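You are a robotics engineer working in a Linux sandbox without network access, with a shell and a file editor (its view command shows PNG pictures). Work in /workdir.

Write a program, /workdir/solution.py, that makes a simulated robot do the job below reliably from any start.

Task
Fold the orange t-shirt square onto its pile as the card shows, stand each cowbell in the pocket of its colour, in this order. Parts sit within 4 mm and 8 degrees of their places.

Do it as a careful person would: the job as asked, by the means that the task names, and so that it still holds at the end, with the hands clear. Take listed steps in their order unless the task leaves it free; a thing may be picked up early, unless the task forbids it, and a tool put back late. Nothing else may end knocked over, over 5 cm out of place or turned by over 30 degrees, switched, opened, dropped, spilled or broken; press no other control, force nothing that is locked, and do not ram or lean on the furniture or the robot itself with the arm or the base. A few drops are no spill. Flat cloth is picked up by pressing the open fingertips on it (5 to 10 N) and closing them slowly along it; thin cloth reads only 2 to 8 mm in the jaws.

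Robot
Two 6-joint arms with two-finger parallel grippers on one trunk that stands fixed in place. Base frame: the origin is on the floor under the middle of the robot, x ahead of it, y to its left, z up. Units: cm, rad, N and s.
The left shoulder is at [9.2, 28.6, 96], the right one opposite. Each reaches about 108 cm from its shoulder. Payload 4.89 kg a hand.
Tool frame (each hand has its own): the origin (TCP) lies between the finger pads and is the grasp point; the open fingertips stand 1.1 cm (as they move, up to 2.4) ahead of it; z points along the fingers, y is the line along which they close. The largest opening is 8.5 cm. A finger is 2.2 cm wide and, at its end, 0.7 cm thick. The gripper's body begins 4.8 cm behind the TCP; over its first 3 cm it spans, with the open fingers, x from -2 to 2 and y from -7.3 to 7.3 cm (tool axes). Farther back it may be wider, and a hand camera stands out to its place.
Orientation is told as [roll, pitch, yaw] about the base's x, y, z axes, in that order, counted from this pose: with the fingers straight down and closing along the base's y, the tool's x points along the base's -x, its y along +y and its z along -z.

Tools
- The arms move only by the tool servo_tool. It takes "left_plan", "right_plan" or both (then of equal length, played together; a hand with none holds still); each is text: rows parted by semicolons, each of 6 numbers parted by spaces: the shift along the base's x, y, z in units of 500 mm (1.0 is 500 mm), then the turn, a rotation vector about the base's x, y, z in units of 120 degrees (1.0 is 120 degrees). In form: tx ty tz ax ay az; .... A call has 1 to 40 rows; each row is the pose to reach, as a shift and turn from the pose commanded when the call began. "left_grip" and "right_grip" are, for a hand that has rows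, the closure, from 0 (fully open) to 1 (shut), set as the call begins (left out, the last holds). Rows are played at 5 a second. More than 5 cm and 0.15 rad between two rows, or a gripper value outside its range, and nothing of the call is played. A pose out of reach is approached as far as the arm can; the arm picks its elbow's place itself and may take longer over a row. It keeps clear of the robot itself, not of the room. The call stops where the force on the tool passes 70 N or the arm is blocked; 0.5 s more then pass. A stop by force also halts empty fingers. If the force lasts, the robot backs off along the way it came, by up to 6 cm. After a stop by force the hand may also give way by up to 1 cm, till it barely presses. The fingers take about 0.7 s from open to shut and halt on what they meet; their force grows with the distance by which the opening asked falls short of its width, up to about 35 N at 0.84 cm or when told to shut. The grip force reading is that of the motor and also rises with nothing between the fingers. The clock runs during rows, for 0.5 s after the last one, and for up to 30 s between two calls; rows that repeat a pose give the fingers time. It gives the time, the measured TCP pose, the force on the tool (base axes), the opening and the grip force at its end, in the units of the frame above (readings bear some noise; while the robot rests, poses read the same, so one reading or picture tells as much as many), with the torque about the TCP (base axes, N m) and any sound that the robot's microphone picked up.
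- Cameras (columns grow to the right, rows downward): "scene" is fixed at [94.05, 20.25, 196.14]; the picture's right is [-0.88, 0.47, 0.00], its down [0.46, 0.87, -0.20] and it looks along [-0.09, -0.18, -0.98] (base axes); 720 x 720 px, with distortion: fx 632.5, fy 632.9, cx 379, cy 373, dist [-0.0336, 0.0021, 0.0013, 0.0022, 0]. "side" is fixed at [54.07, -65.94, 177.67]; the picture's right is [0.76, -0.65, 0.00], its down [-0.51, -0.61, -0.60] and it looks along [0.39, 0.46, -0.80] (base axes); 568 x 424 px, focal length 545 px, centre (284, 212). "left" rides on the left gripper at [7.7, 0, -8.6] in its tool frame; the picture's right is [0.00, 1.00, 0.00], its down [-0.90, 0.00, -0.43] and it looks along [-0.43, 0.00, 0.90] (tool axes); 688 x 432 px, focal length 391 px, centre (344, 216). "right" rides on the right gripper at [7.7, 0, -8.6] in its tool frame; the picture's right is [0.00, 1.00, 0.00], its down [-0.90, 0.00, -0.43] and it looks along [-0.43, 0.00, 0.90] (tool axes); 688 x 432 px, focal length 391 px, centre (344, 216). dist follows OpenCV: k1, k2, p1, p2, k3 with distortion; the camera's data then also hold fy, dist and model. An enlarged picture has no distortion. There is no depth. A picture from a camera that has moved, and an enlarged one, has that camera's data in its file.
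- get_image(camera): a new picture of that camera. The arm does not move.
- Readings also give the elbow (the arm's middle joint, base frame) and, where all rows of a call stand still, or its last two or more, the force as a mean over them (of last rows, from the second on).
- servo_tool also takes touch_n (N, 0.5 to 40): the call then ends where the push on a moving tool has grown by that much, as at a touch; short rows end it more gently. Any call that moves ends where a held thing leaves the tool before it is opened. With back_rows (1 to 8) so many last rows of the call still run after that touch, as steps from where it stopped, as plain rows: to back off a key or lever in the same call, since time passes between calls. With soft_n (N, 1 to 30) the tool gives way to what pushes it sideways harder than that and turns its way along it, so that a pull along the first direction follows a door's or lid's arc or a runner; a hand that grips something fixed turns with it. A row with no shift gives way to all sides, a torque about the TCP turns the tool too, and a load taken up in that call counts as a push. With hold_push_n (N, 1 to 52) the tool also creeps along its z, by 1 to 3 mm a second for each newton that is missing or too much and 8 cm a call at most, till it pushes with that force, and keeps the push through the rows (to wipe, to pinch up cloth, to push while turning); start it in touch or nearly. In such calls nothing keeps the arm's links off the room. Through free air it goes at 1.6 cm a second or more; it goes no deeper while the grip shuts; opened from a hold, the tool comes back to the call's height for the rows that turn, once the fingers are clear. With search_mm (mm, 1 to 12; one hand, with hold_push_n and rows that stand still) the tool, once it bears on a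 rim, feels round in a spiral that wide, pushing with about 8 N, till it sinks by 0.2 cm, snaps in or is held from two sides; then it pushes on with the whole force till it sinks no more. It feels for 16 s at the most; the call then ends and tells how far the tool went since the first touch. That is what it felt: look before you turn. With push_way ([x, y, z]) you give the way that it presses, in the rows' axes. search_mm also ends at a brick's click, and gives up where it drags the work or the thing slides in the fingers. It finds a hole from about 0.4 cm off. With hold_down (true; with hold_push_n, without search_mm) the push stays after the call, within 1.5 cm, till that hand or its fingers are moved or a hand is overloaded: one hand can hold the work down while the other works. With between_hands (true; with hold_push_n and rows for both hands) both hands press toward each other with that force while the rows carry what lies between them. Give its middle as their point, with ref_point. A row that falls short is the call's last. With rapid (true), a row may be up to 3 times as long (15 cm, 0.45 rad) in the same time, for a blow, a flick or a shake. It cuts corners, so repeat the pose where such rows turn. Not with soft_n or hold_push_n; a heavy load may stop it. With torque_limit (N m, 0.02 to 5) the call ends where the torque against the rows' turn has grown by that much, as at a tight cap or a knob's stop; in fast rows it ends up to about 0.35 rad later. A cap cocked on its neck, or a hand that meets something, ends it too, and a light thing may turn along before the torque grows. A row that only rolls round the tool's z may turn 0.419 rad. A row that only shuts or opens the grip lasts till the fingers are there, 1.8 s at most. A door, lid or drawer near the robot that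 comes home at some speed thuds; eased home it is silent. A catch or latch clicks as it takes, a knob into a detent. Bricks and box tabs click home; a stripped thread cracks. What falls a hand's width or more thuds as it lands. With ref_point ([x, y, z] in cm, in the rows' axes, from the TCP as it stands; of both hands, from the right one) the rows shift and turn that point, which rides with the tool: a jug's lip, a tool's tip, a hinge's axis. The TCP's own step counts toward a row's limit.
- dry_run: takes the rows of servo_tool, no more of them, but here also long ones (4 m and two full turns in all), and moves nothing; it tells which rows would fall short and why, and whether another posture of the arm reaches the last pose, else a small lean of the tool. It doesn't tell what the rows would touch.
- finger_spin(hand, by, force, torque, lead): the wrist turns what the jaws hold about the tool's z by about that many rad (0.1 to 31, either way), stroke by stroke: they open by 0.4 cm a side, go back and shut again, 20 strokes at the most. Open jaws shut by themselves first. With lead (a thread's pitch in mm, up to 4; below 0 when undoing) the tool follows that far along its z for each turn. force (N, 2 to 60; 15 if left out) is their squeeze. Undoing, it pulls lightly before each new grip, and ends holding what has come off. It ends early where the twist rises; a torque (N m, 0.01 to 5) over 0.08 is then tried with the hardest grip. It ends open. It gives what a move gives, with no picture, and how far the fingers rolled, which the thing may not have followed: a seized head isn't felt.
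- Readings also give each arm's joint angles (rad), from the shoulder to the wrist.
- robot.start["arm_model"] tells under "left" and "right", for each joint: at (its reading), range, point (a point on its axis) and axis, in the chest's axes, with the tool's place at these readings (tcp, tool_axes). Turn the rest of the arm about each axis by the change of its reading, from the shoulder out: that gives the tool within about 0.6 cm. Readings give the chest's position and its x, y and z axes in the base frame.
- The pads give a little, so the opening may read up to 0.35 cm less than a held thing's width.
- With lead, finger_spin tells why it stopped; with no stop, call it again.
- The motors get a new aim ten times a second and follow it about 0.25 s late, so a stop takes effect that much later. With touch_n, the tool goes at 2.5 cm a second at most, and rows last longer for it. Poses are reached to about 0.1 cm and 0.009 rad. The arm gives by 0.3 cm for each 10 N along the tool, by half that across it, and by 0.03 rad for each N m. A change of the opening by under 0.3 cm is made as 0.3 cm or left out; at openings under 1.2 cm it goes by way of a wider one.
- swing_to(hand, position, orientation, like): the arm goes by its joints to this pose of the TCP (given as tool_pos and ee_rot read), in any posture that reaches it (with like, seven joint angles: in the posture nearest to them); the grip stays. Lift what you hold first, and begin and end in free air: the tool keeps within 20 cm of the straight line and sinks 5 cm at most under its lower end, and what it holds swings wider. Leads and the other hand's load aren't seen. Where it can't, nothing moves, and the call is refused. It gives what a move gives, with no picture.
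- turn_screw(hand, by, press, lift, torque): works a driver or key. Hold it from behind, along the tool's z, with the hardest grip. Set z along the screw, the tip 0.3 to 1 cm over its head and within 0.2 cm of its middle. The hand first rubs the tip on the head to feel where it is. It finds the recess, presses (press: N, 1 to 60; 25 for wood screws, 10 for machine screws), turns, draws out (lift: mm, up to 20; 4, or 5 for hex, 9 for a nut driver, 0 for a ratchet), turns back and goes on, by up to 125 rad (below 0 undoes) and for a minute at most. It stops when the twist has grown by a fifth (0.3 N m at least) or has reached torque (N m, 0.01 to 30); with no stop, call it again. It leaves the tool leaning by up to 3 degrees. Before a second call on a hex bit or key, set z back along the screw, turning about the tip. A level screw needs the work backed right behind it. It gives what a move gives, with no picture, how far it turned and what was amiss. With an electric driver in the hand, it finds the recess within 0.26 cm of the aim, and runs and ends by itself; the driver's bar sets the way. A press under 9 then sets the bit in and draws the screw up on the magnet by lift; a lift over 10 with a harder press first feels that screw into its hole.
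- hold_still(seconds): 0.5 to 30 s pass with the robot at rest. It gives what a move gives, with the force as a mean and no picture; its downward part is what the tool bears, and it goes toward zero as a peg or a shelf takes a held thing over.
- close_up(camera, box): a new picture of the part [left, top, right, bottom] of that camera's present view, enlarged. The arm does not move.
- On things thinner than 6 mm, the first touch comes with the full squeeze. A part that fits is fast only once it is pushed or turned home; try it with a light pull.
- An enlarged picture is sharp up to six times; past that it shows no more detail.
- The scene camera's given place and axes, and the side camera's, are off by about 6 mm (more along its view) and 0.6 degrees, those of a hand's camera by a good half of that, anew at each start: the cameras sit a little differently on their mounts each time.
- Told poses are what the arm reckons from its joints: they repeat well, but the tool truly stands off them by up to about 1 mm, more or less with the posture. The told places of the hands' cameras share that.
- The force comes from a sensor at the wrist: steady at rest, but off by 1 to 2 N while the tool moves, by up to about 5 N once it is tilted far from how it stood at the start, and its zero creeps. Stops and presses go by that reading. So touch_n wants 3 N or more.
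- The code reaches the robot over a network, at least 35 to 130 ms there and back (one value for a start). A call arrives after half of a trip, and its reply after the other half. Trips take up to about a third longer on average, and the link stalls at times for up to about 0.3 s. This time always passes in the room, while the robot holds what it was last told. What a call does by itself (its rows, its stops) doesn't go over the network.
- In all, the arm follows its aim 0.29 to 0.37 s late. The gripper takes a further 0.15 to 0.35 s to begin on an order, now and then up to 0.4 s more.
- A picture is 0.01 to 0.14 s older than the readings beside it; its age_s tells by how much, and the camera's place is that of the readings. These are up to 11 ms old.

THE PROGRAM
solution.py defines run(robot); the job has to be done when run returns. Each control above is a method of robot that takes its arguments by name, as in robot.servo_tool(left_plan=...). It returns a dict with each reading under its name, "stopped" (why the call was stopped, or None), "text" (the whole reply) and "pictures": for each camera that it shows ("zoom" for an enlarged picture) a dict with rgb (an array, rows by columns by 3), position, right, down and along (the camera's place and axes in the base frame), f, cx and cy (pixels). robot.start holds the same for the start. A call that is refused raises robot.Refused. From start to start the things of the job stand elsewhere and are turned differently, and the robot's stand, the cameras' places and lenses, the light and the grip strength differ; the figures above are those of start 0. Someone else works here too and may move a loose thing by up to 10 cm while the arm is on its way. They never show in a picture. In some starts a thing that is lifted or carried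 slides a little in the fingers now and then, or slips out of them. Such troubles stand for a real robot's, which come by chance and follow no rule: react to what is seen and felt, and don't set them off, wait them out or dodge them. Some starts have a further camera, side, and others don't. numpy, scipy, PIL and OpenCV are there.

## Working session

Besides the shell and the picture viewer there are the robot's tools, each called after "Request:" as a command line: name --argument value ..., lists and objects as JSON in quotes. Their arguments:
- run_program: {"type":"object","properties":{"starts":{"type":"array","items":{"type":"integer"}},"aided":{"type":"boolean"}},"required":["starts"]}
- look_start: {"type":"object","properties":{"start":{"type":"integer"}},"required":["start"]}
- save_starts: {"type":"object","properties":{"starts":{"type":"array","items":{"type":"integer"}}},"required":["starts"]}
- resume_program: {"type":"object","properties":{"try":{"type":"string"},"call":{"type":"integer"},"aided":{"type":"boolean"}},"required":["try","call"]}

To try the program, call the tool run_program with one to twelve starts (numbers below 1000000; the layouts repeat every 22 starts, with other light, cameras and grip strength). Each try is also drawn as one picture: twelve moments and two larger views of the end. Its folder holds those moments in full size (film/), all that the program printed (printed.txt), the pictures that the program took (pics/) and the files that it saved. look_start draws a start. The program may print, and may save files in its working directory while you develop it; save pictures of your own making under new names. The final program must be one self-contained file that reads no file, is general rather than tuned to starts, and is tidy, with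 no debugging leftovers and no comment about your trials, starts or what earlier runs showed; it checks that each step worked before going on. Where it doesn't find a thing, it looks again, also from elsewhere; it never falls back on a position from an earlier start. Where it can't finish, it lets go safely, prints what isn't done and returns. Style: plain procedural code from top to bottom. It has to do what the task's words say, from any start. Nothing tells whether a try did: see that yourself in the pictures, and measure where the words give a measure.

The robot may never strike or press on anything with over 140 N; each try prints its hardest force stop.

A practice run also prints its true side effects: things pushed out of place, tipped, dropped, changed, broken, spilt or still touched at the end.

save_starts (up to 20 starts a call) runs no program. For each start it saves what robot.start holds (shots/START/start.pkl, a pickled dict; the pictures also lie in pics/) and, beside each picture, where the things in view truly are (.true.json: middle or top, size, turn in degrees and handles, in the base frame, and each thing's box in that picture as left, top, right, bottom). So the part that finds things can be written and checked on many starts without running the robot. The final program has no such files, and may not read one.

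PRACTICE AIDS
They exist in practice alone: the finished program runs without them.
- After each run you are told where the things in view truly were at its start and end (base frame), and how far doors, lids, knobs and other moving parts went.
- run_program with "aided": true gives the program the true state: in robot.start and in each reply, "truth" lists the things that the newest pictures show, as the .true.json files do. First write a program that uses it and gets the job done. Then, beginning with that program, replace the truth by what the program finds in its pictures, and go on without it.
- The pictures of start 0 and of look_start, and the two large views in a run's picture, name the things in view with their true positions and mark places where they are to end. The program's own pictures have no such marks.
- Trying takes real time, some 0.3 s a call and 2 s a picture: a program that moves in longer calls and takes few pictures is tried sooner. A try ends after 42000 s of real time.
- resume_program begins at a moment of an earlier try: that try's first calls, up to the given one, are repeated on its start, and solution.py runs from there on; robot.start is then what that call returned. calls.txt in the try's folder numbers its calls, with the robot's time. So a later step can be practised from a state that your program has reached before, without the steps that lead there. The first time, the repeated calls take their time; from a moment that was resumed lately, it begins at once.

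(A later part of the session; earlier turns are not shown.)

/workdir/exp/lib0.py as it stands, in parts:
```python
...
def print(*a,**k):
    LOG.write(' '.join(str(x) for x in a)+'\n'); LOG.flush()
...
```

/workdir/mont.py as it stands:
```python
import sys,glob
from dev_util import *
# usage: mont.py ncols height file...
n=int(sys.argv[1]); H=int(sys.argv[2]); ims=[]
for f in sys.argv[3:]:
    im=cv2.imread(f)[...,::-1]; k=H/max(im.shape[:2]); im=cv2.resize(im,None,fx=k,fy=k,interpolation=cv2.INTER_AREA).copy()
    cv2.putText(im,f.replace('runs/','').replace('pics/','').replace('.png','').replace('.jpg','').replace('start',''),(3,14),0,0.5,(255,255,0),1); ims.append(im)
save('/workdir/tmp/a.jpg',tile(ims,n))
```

Request:
run_program --starts '[5,27,49,71,93,115,137,159]' --aided true

```text
start 5: the program ran to its end; ended at 96 s after 54 calls; force stops 0; side effects: none; picture: runs/006_start5/film.png
truly, at the start (base frame, cm): orange t-shirt middle [74.5, -2.8, 77.5], its own corners (two of the hem, then the upper outer ends) [[69.9, -3.0, 74.3], [73.9, -4.0, 74.1], [78.4, -10.4, 74.1], [73.4, 7.6, 74.1]], the middle of its top edge [79.9, -1.9, 74.7], 21% lying open; prize board middle [63.3, 40.1, 75.2], turned 1.0 degrees; gold cowbell middle [55.4, 44.8, 76.9], turned 109.0 degrees; silver cowbell middle [75.2, 27.4, 76.9], turned 22.0 degrees; red cowbell middle [69.7, 12.4, 76.9], turned -128.0 degrees; green cowbell middle [56.0, 36.6, 76.9], turned 35.0 degrees; blue cowbell middle [82.1, 30.9, 76.9], turned -131.0 degrees
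truly, at the end (base frame, cm): orange t-shirt middle [65.7, -2.0, 74.8], its own corners (two of the hem, then the upper outer ends) [[62.0, 21.2, 74.9], [71.3, 19.3, 75.0], [68.9, -10.4, 75.0], [59.1, -13.7, 74.5]], the middle of its top edge [66.3, -22.3, 74.2], 53% lying open; prize board middle [63.3, 40.1, 75.2], turned 1.0 degrees; gold cowbell middle [55.4, 44.8, 76.9], turned 109.0 degrees; silver cowbell middle [75.2, 27.4, 76.9], turned 22.0 degrees; red cowbell middle [91.1, 42.0, 76.9], turned -128.0 degrees; green cowbell middle [56.0, 36.6, 76.9], turned 35.0 degrees; blue cowbell middle [82.1, 30.9, 76.9], turned -131.0 degrees; folded orange t-shirt middle [67.8, -37.6, 77.1], turned -81.0 degrees; folded orange t-shirt middle [68.9, -36.5, 75.0], turned -84.0 degrees

start 27: the program ran to its end; ended at 93 s after 54 calls; force stops 1, the hardest at 98 N; side effects: none; picture: runs/006_start27/film.png
truly, at the start (base frame, cm): orange t-shirt middle [74.5, -2.8, 77.5], its own corners (two of the hem, then the upper outer ends) [[69.9, -3.0, 74.3], [73.9, -4.0, 74.1], [78.4, -10.4, 74.1], [73.4, 7.6, 74.1]], the middle of its top edge [79.9, -1.9, 74.7], 21% lying open; prize board middle [63.3, 40.1, 75.2], turned 1.0 degrees; gold cowbell middle [55.4, 44.8, 76.9], turned 109.0 degrees; silver cowbell middle [75.2, 27.4, 76.9], turned 22.0 degrees; red cowbell middle [69.7, 12.4, 76.9], turned -128.0 degrees; green cowbell middle [56.0, 36.6, 76.9], turned 35.0 degrees; blue cowbell middle [82.1, 30.9, 76.9], turned -131.0 degrees
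truly, at the end (base frame, cm): orange t-shirt middle [71.5, 20.7, 76.0], its own corners (two of the hem, then the upper outer ends) [[51.8, 24.6, 75.7], [75.8, 20.6, 79.3], [62.7, 25.6, 74.3], [81.4, 23.6, 74.1]], the middle of its top edge [75.4, 12.5, 74.2], 26% lying open; prize board middle [63.3, 40.1, 75.2], turned 1.0 degrees; gold cowbell middle [55.4, 44.8, 76.9], turned 109.0 degrees; silver cowbell middle [75.3, 27.7, 76.9], turned 19.0 degrees; red cowbell middle [90.9, 42.1, 76.9], turned -128.0 degrees; green cowbell middle [56.0, 36.6, 76.9], turned 35.0 degrees; blue cowbell middle [82.1, 30.9, 76.9], turned -131.0 degrees; folded orange t-shirt middle [67.8, -37.6, 77.1], turned -81.0 degrees; folded orange t-shirt middle [68.9, -36.5, 75.0], turned -84.0 degrees

start 49: the program ran to its end; ended at 93 s after 54 calls; force stops 0; side effects: none; picture: runs/006_start49/film.png
truly, at the start (base frame, cm): orange t-shirt middle [74.5, -2.8, 77.5], its own corners (two of the hem, then the upper outer ends) [[69.9, -3.0, 74.3], [73.9, -4.0, 74.1], [78.4, -10.4, 74.1], [73.4, 7.6, 74.1]], the middle of its top edge [79.9, -1.9, 74.7], 21% lying open; prize board middle [63.3, 40.1, 75.2], turned 1.0 degrees; gold cowbell middle [55.4, 44.8, 76.9], turned 109.0 degrees; silver cowbell middle [75.2, 27.4, 76.9], turned 22.0 degrees; red cowbell middle [69.7, 12.4, 76.9], turned -128.0 degrees; green cowbell middle [56.0, 36.6, 76.9], turned 35.0 degrees; blue cowbell middle [82.1, 30.9, 76.9], turned -131.0 degrees
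truly, at the end (base frame, cm): orange t-shirt middle [67.2, -2.2, 74.8], its own corners (two of the hem, then the upper outer ends) [[62.1, 20.6, 74.9], [71.3, 18.6, 75.1], [74.5, -10.1, 74.3], [62.3, -14.9, 74.7]], the middle of its top edge [66.7, -22.3, 74.2], 56% lying open; prize board middle [63.3, 40.1, 75.2], turned 1.0 degrees; gold cowbell middle [55.4, 44.8, 76.9], turned 109.0 degrees; silver cowbell middle [75.2, 27.4, 76.9], turned 22.0 degrees; red cowbell middle [91.1, 42.1, 76.9], turned -128.0 degrees; green cowbell middle [56.0, 36.6, 76.9], turned 35.0 degrees; blue cowbell middle [82.1, 30.9, 76.9], turned -131.0 degrees; folded orange t-shirt middle [67.8, -37.6, 77.1], turned -81.0 degrees; folded orange t-shirt middle [68.9, -36.5, 75.0], turned -84.0 degrees

start 71: the program ran to its end; ended at 93 s after 54 calls; force stops 1, the hardest at 103 N; side effects: none; picture: runs/006_start71/film.png
truly, at the start (base frame, cm): orange t-shirt middle [74.5, -2.8, 77.5], its own corners (two of the hem, then the upper outer ends) [[69.9, -3.0, 74.3], [73.9, -4.0, 74.1], [78.4, -10.4, 74.1], [73.4, 7.6, 74.1]], the middle of its top edge [79.9, -1.9, 74.7], 21% lying open; prize board middle [63.3, 40.1, 75.2], turned 1.0 degrees; gold cowbell middle [55.4, 44.8, 76.9], turned 109.0 degrees; silver cowbell middle [75.2, 27.4, 76.9], turned 22.0 degrees; red cowbell middle [69.7, 12.4, 76.9], turned -128.0 degrees; green cowbell middle [56.0, 36.6, 76.9], turned 35.0 degrees; blue cowbell middle [82.1, 30.9, 76.9], turned -131.0 degrees
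truly, at the end (base frame, cm): orange t-shirt middle [61.4, -1.7, 75.2], its own corners (two of the hem, then the upper outer ends) [[61.0, 22.6, 75.3], [51.0, 5.5, 72.3], [64.4, -20.1, 75.9], [58.4, -7.7, 74.4]], the middle of its top edge [62.3, -15.1, 76.2], 36% lying open; prize board middle [63.3, 40.1, 75.2], turned 1.0 degrees; gold cowbell middle [55.4, 44.8, 76.9], turned 109.0 degrees; silver cowbell middle [75.2, 27.4, 76.9], turned 22.0 degrees; red cowbell middle [91.0, 42.0, 76.9], turned -128.0 degrees; green cowbell middle [56.0, 36.6, 76.9], turned 35.0 degrees; blue cowbell middle [82.1, 30.9, 76.9], turned -131.0 degrees; folded orange t-shirt middle [67.8, -37.6, 77.1], turned -81.0 degrees; folded orange t-shirt middle [68.9, -36.5, 75.0], turned -84.0 degrees

start 93: the program ran to its end; ended at 91 s after 54 calls; force stops 0; side effects: none; picture: runs/006_start93/film.png
truly, at the start (base frame, cm): orange t-shirt middle [74.5, -2.8, 77.5], its own corners (two of the hem, then the upper outer ends) [[69.9, -3.0, 74.3], [73.9, -4.0, 74.1], [78.4, -10.4, 74.1], [73.4, 7.6, 74.1]], the middle of its top edge [79.9, -1.9, 74.7], 21% lying open; prize board middle [63.3, 40.1, 75.2], turned 1.0 degrees; gold cowbell middle [55.4, 44.8, 76.9], turned 109.0 degrees; silver cowbell middle [75.2, 27.4, 76.9], turned 22.0 degrees; red cowbell middle [69.7, 12.4, 76.9], turned -128.0 degrees; green cowbell middle [56.0, 36.6, 76.9], turned 35.0 degrees; blue cowbell middle [82.1, 30.9, 76.9], turned -131.0 degrees; folded orange t-shirt middle [67.8, -37.6, 77.1], turned -81.0 degrees; folded orange t-shirt middle [68.9, -36.5, 75.0], turned -84.0 degrees
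truly, at the end (base frame, cm): orange t-shirt middle [62.9, -3.6, 74.8], its own corners (two of the hem, then the upper outer ends) [[61.4, 19.5, 74.7], [66.5, 17.0, 75.9], [61.8, -12.6, 75.2], [57.8, -13.5, 74.5]], the middle of its top edge [61.5, -23.5, 74.2], 51% lying open; prize board middle [63.3, 40.1, 75.2], turned 1.0 degrees; gold cowbell middle [55.4, 44.8, 76.9], turned 109.0 degrees; silver cowbell middle [75.2, 27.4, 76.9], turned 22.0 degrees; red cowbell middle [91.0, 42.0, 76.9], turned -128.0 degrees; green cowbell middle [56.0, 36.6, 76.9], turned 35.0 degrees; blue cowbell middle [82.1, 30.9, 76.9], turned -131.0 degrees; folded orange t-shirt middle [67.8, -37.6, 77.1], turned -81.0 degrees; folded orange t-shirt middle [68.9, -36.5, 75.0], turned -84.0 degrees

start 115: the program ran to its end; ended at 105 s after 54 calls; force stops 1, the hardest at 97 N; side effects: none; picture: runs/006_start115/film.png
truly, at the start (base frame, cm): orange t-shirt middle [74.5, -2.8, 77.5], its own corners (two of the hem, then the upper outer ends) [[69.9, -3.0, 74.3], [73.9, -4.0, 74.1], [78.4, -10.4, 74.1], [73.4, 7.6, 74.1]], the middle of its top edge [79.9, -1.9, 74.7], 21% lying open; prize board middle [63.3, 40.1, 75.2], turned 1.0 degrees; gold cowbell middle [55.4, 44.8, 76.9], turned 109.0 degrees; silver cowbell middle [75.2, 27.4, 76.9], turned 22.0 degrees; red cowbell middle [69.7, 12.4, 76.9], turned -128.0 degrees; green cowbell middle [56.0, 36.6, 76.9], turned 35.0 degrees; blue cowbell middle [82.1, 30.9, 76.9], turned -131.0 degrees
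truly, at the end (base frame, cm): orange t-shirt middle [74.4, 20.0, 75.6], its own corners (two of the hem, then the upper outer ends) [[60.8, 23.5, 76.4], [80.5, 18.6, 77.9], [65.2, 24.7, 75.5], [83.8, 23.6, 74.1]], the middle of its top edge [77.2, 8.7, 74.2], 29% lying open; prize board middle [63.3, 40.1, 75.2], turned 1.0 degrees; gold cowbell middle [55.4, 44.8, 76.9], turned 109.0 degrees; silver cowbell middle [75.2, 27.4, 76.9], turned 22.0 degrees; red cowbell middle [90.9, 42.0, 76.9], turned -128.0 degrees; green cowbell middle [56.0, 36.6, 76.9], turned 35.0 degrees; blue cowbell middle [82.1, 30.9, 76.9], turned -131.0 degrees; folded orange t-shirt middle [67.8, -37.6, 77.1], turned -81.0 degrees; folded orange t-shirt middle [68.9, -36.5, 75.0], turned -84.0 degrees

start 137: the program ran to its end; ended at 94 s after 54 calls; force stops 0; side effects: none; picture: runs/006_start137/film.png
truly, at the start (base frame, cm): orange t-shirt middle [74.5, -2.8, 77.5], its own corners (two of the hem, then the upper outer ends) [[69.9, -3.0, 74.3], [73.9, -4.0, 74.1], [78.4, -10.4, 74.1], [73.4, 7.6, 74.1]], the middle of its top edge [79.9, -1.9, 74.7], 21% lying open; prize board middle [63.3, 40.1, 75.2], turned 1.0 degrees; gold cowbell middle [55.4, 44.8, 76.9], turned 109.0 degrees; silver cowbell middle [75.2, 27.4, 76.9], turned 22.0 degrees; red cowbell middle [69.7, 12.4, 76.9], turned -128.0 degrees; green cowbell middle [56.0, 36.6, 76.9], turned 35.0 degrees; blue cowbell middle [82.1, 30.9, 76.9], turned -131.0 degrees
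truly, at the end (base frame, cm): orange t-shirt middle [62.3, -2.7, 74.9], its own corners (two of the hem, then the upper outer ends) [[62.7, 19.7, 74.8], [65.0, 17.7, 75.9], [59.0, -12.1, 76.5], [57.9, -12.5, 74.5]], the middle of its top edge [60.8, -22.7, 74.2], 48% lying open; prize board middle [63.3, 40.1, 75.2], turned 1.0 degrees; gold cowbell middle [55.4, 44.8, 76.9], turned 109.0 degrees; silver cowbell middle [75.2, 27.4, 76.9], turned 22.0 degrees; red cowbell middle [91.0, 42.0, 76.9], turned -128.0 degrees; green cowbell middle [56.0, 36.6, 76.9], turned 35.0 degrees; blue cowbell middle [82.1, 30.9, 76.9], turned -131.0 degrees; folded orange t-shirt middle [67.8, -37.6, 77.1], turned -81.0 degrees; folded orange t-shirt middle [68.9, -36.5, 75.0], turned -84.0 degrees

start 159: the program ran to its end; ended at 88 s after 54 calls; force stops 0; side effects: none; picture: runs/006_start159/film.png
truly, at the start (base frame, cm): orange t-shirt middle [74.5, -2.8, 77.5], its own corners (two of the hem, then the upper outer ends) [[69.9, -3.0, 74.3], [73.9, -4.0, 74.1], [78.4, -10.4, 74.1], [73.4, 7.6, 74.1]], the middle of its top edge [79.9, -1.9, 74.7], 21% lying open; prize board middle [63.3, 40.1, 75.2], turned 1.0 degrees; gold cowbell middle [55.4, 44.8, 76.9], turned 109.0 degrees; silver cowbell middle [75.2, 27.4, 76.9], turned 22.0 degrees; red cowbell middle [69.7, 12.4, 76.9], turned -128.0 degrees; green cowbell middle [56.0, 36.6, 76.9], turned 35.0 degrees; blue cowbell middle [82.1, 30.9, 76.9], turned -131.0 degrees
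truly, at the end (base frame, cm): orange t-shirt middle [64.1, -2.1, 74.8], its own corners (two of the hem, then the upper outer ends) [[60.2, 20.5, 74.7], [72.3, 19.9, 75.8], [64.4, -14.7, 76.3], [62.3, -11.4, 74.5]], the middle of its top edge [66.5, -22.0, 74.2], 49% lying open; prize board middle [63.3, 40.1, 75.2], turned 1.0 degrees; gold cowbell middle [55.4, 44.8, 76.9], turned 109.0 degrees; silver cowbell middle [75.2, 27.4, 76.9], turned 22.0 degrees; red cowbell middle [91.0, 42.0, 76.9], turned -128.0 degrees; green cowbell middle [56.0, 36.6, 76.9], turned 35.0 degrees; blue cowbell middle [82.1, 30.9, 76.9], turned -131.0 degrees; folded orange t-shirt middle [67.8, -37.6, 77.1], turned -81.0 degrees; folded orange t-shirt middle [68.9, -36.5, 75.0], turned -84.0 degrees
```

```bash
cd /workdir; R=006; python3 mont.py 4 450 $(for s in 5 27 49 71 93 115 137 159; do ls runs/${R}_start$s/s*fold?.jpg; done)
```

```text
(no output)
```

View /workdir/tmp/a.jpg

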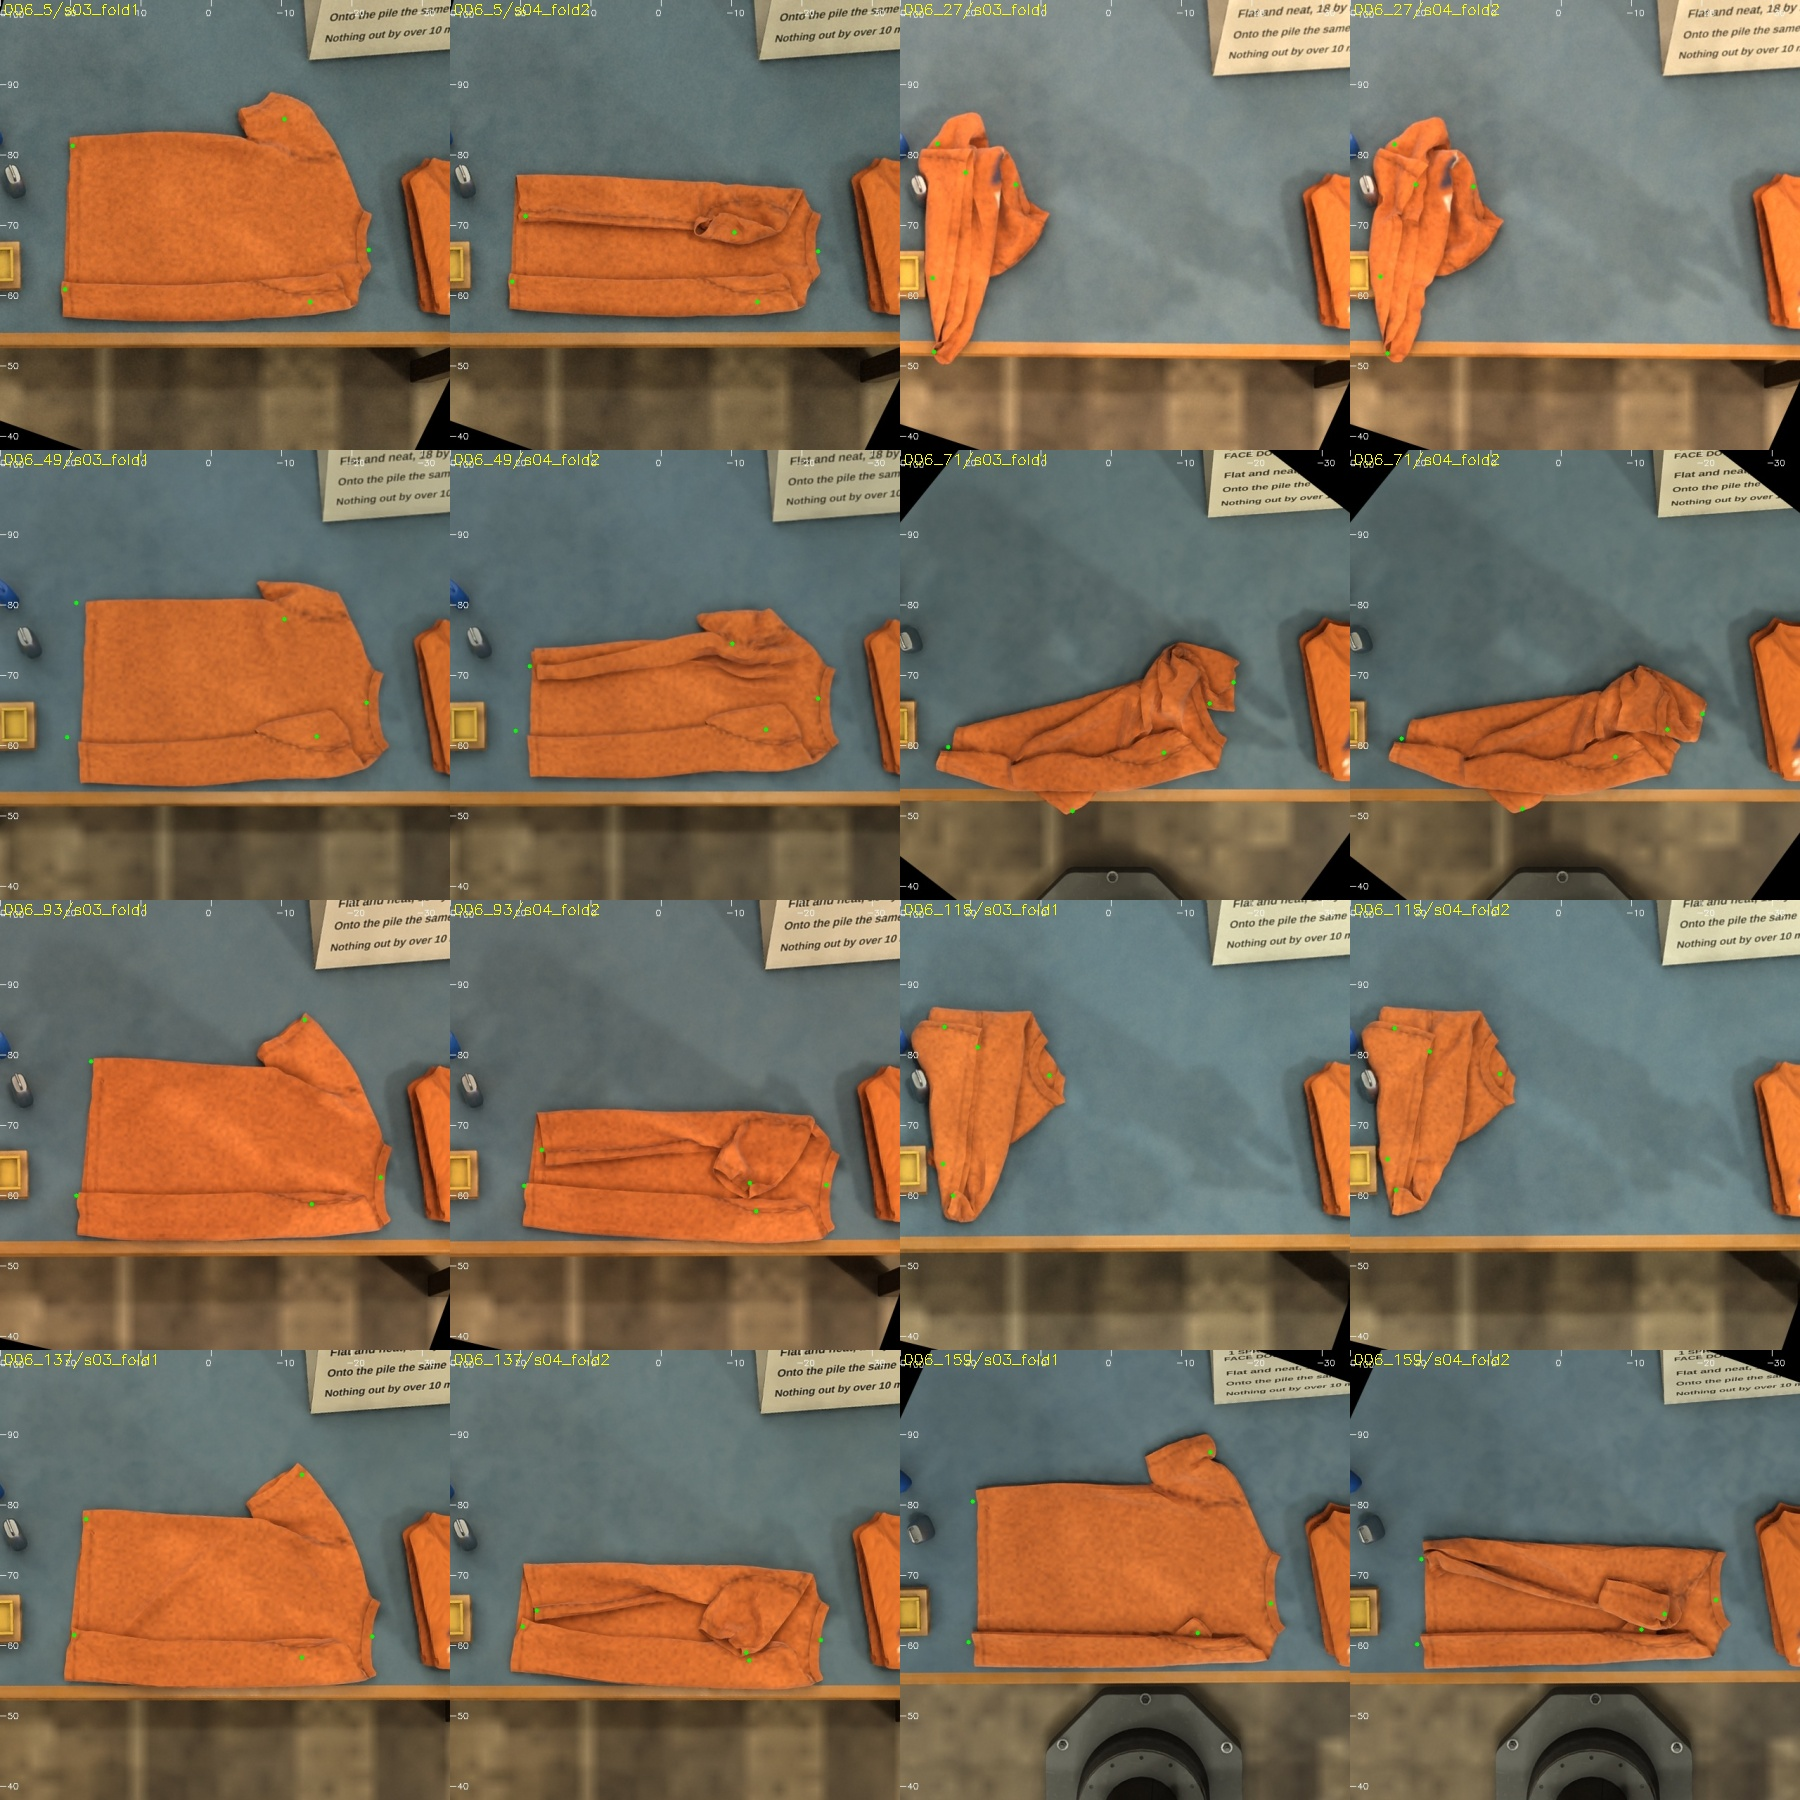

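```bash
cd /workdir; cat > lg.py <<'EOF'
import sys,re
pat=sys.argv[1]
for f in sys.argv[2:]:
    print('==',f)
    for l in open(f+'/log.txt'):
        if re.search(pat,l):
            l=l.replace('stop=None','').replace(' []','').replace(', ',',').rstrip()
            print(l[:230])
EOF
python3 lg.py '^(shut|lift2|stretch|half|lay2)|stop=[^N]' runs/006_start{27,71,115,5}; for s in 5 27 49 71 93 115 137 159; do tail -1 runs/006_start$s/log.txt | cut -c1-30; done
```

```text
== runs/006_start27
shut t=23.7 real=655  l [71.49,6.55,76.81] F[-0.4,-1.7,6.1] w0.45 g28.4 r [79.77,-12.24,76.95] F[-0.6,1.7,5.6] w0.24 g28.3
shut t=45.9 real=1682  l [59.67,9.56,76.64] F[-0.4,0.0,4.3] w0.21 g29.3 r [84.78,10.96,76.85] F[-1.8,2.2,9.1] w0.0 g24.0
lift2 t=50.3 real=1879  l [72.03,16.95,120.44] F[-1.7,-0.1,-1.0] w0.21 g29.0 r [71.97,-17.01,120.38] F[-0.1,0.6,-0.6] w0.0 g23.5
stretch t=53.2 real=1971  l [71.99,21.99,120.43] F[-0.9,-0.4,-0.6] w0.21 g28.4 r [71.95,-21.94,120.46] F[0.1,0.4,0.0] w0.0 g23.7
half 21.5
lay2 t=58.8 real=2129  l [49.59,21.48,77.3] F[-1.0,-1.0,0.9] w0.21 g28.7 r [51.36,-21.49,77.33] F[0.3,-2.2,1.6] w0.0 g23.2
shut t=80.8 real=2828  l [72.96,22.66,77.95] F[-0.8,-0.4,3.9] w0.66 g11.7 r [59.53,18.4,77.95] F[0.2,-0.7,0.4] w0.0 g23.4
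fold2 t=82.2 real=2884 stop=stopped in row 4 (right hand): the force l [73.02,22.67,77.9] F[-1.5,-1.1,4.7] w0.66 g12.2 r [61.68,18.96,76.83] F[1.4,-0.9,7.0] w0.0 g23.4
== runs/006_start71
shut t=25.5 real=907  l [71.52,6.54,76.82] F[0.5,-0.6,6.8] w0.55 g6.7 r [79.81,-12.25,76.89] F[-1.0,1.9,4.8] w0.25 g27.6
shut t=47.5 real=1843  l [58.08,12.2,76.79] F[2.9,-2.5,17.7] w0.35 g27.9 r [84.08,14.08,76.76] F[0.4,-1.2,6.0] w0.25 g27.6
lift2 t=48.9 real=1915  ['right hand out of reach,approached as far as the arm can: row 3 (row 3: joint 3 at its end (1 is at the shoulder); short by 1.1 cm and 0.0 rad)'] l [57.87,12.42,86.0] F[0.5,1.8,-0.4] w0.33 g27.7 r [83.8,1
stretch t=51.7 real=2020  l [57.9,17.36,86.0] F[0.7,1.6,0.3] w0.33 g27.7 r [83.9,9.03,85.21] F[-1.1,0.1,-1.0] w0.25 g27.7
half 21.5
lay2 t=54.8 real=2112 stop=stopped in row 8 (left hand): the arm wa ['right hand out of reach,approached as far as the arm can: row 7 (row 7: joint 3 at its end (1 is at the shoulder); short by 1.3 cm and 0.07 rad)'] l [70.51,16.9
shut t=81.0 real=2756  l [48.84,5.34,76.27] F[0.3,1.0,0.4] w0.0 g21.3 r [67.52,-17.01,76.81] F[-1.3,3.1,11.4] w0.68 g3.6
fold2 t=83.0 real=2812 stop=stopped in row 7 (left hand): the force  l [52.05,5.28,69.54] F[-7.1,2.8,1.6] w0.0 g21.6 r [62.63,-17.07,81.52] F[-2.8,-0.5,-0.9] w0.33 g27.7
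== runs/006_start115
shut t=24.7 real=709  l [71.42,6.57,76.74] F[-1.5,-1.5,6.8] w0.4 g35.7 r [79.78,-12.29,76.81] F[0.0,0.8,4.7] w0.23 g36.1
shut t=45.9 real=1693  l [58.15,12.83,76.78] F[1.3,-3.7,18.2] w0.21 g36.1 r [83.93,13.32,76.65] F[0.0,-1.3,5.6] w0.0 g25.8
lift2 t=47.5 real=1755 stop=stopped in row 3 (right hand): the held  l [58.06,13.05,84.48] F[-0.3,0.1,0.3] w0.21 g35.5 r [83.93,13.4,84.84] F[0.1,0.6,0.5] w0.0 g25.9
stretch t=69.0 real=2401  l [72.01,21.98,120.4] F[-0.4,0.2,-0.5] w0.21 g36.1 r [72.02,-21.97,120.39] F[0.4,0.1,-0.4] w0.0 g26.0
half 21.5
lay2 t=74.7 real=2540  l [49.58,21.46,77.02] F[0.1,-0.3,1.1] w0.21 g35.8 r [50.01,-21.56,77.09] F[1.1,-0.8,1.4] w0.0 g26.0
shut t=92.2 real=2909  l [76.81,20.87,78.0] F[-0.6,1.1,9.7] w0.53 g23.5 r [61.23,17.06,78.0] F[-0.2,-0.3,1.1] w0.17 g35.9
fold2 t=93.7 real=2958 stop=stopped in row 4 (right hand): the force l [76.59,20.87,78.1] F[-0.3,-0.2,5.8] w0.53 g22.8 r [63.15,17.7,76.86] F[-1.3,-1.2,7.5] w0.17 g35.7
== runs/006_start5
shut t=25.8 real=907  l [71.47,6.6,76.82] F[0.5,-2.0,6.2] w0.51 g7.3 r [79.79,-12.24,76.92] F[0.0,1.3,8.1] w0.24 g30.7
shut t=48.2 real=1928  l [59.38,9.98,76.74] F[-2.3,-5.3,12.4] w0.24 g30.3 r [82.6,13.31,76.74] F[-0.6,-0.8,6.3] w0.2 g30.9
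lift2 t=52.6 real=2074  l [71.95,16.96,120.4] F[-0.1,0.4,-0.3] w0.2 g31.0 r [71.93,-17.03,120.35] F[0.3,-0.1,-1.0] w0.2 g29.6
stretch t=55.2 real=2129 stop=stopped in row 2 (left hand): the force  l [71.98,20.59,120.37] F[0.1,-2.9,0.6] w0.2 g30.8 r [72.03,-20.6,120.3] F[0.7,1.9,-0.4] w0.2 g30.0
half 20.085379511955352
lay2 t=60.8 real=2284  l [49.54,20.05,77.0] F[-4.0,-2.7,-3.5] w0.2 g30.7 r [50.01,-20.11,77.1] F[-1.6,3.7,0.0] w0.2 g30.1
shut t=82.5 real=2733  l [80.85,18.29,76.63] F[-1.0,-0.1,5.4] w0.24 g30.6 r [84.64,-9.19,76.72] F[1.0,-0.2,4.4] w0.71 g4.4
 t=95.5 real=2916 stop=None []
 t=92.8 real=3006 stop=None []
 t=93.2 real=2823 stop=None []
 t=92.5 real=2934 stop=None []
 t=91.0 real=2794 stop=None []
 t=104.3 real=3071 stop=None [
 t=93.8 real=2778 stop=None []
 t=87.4 real=2719 stop=None []
```

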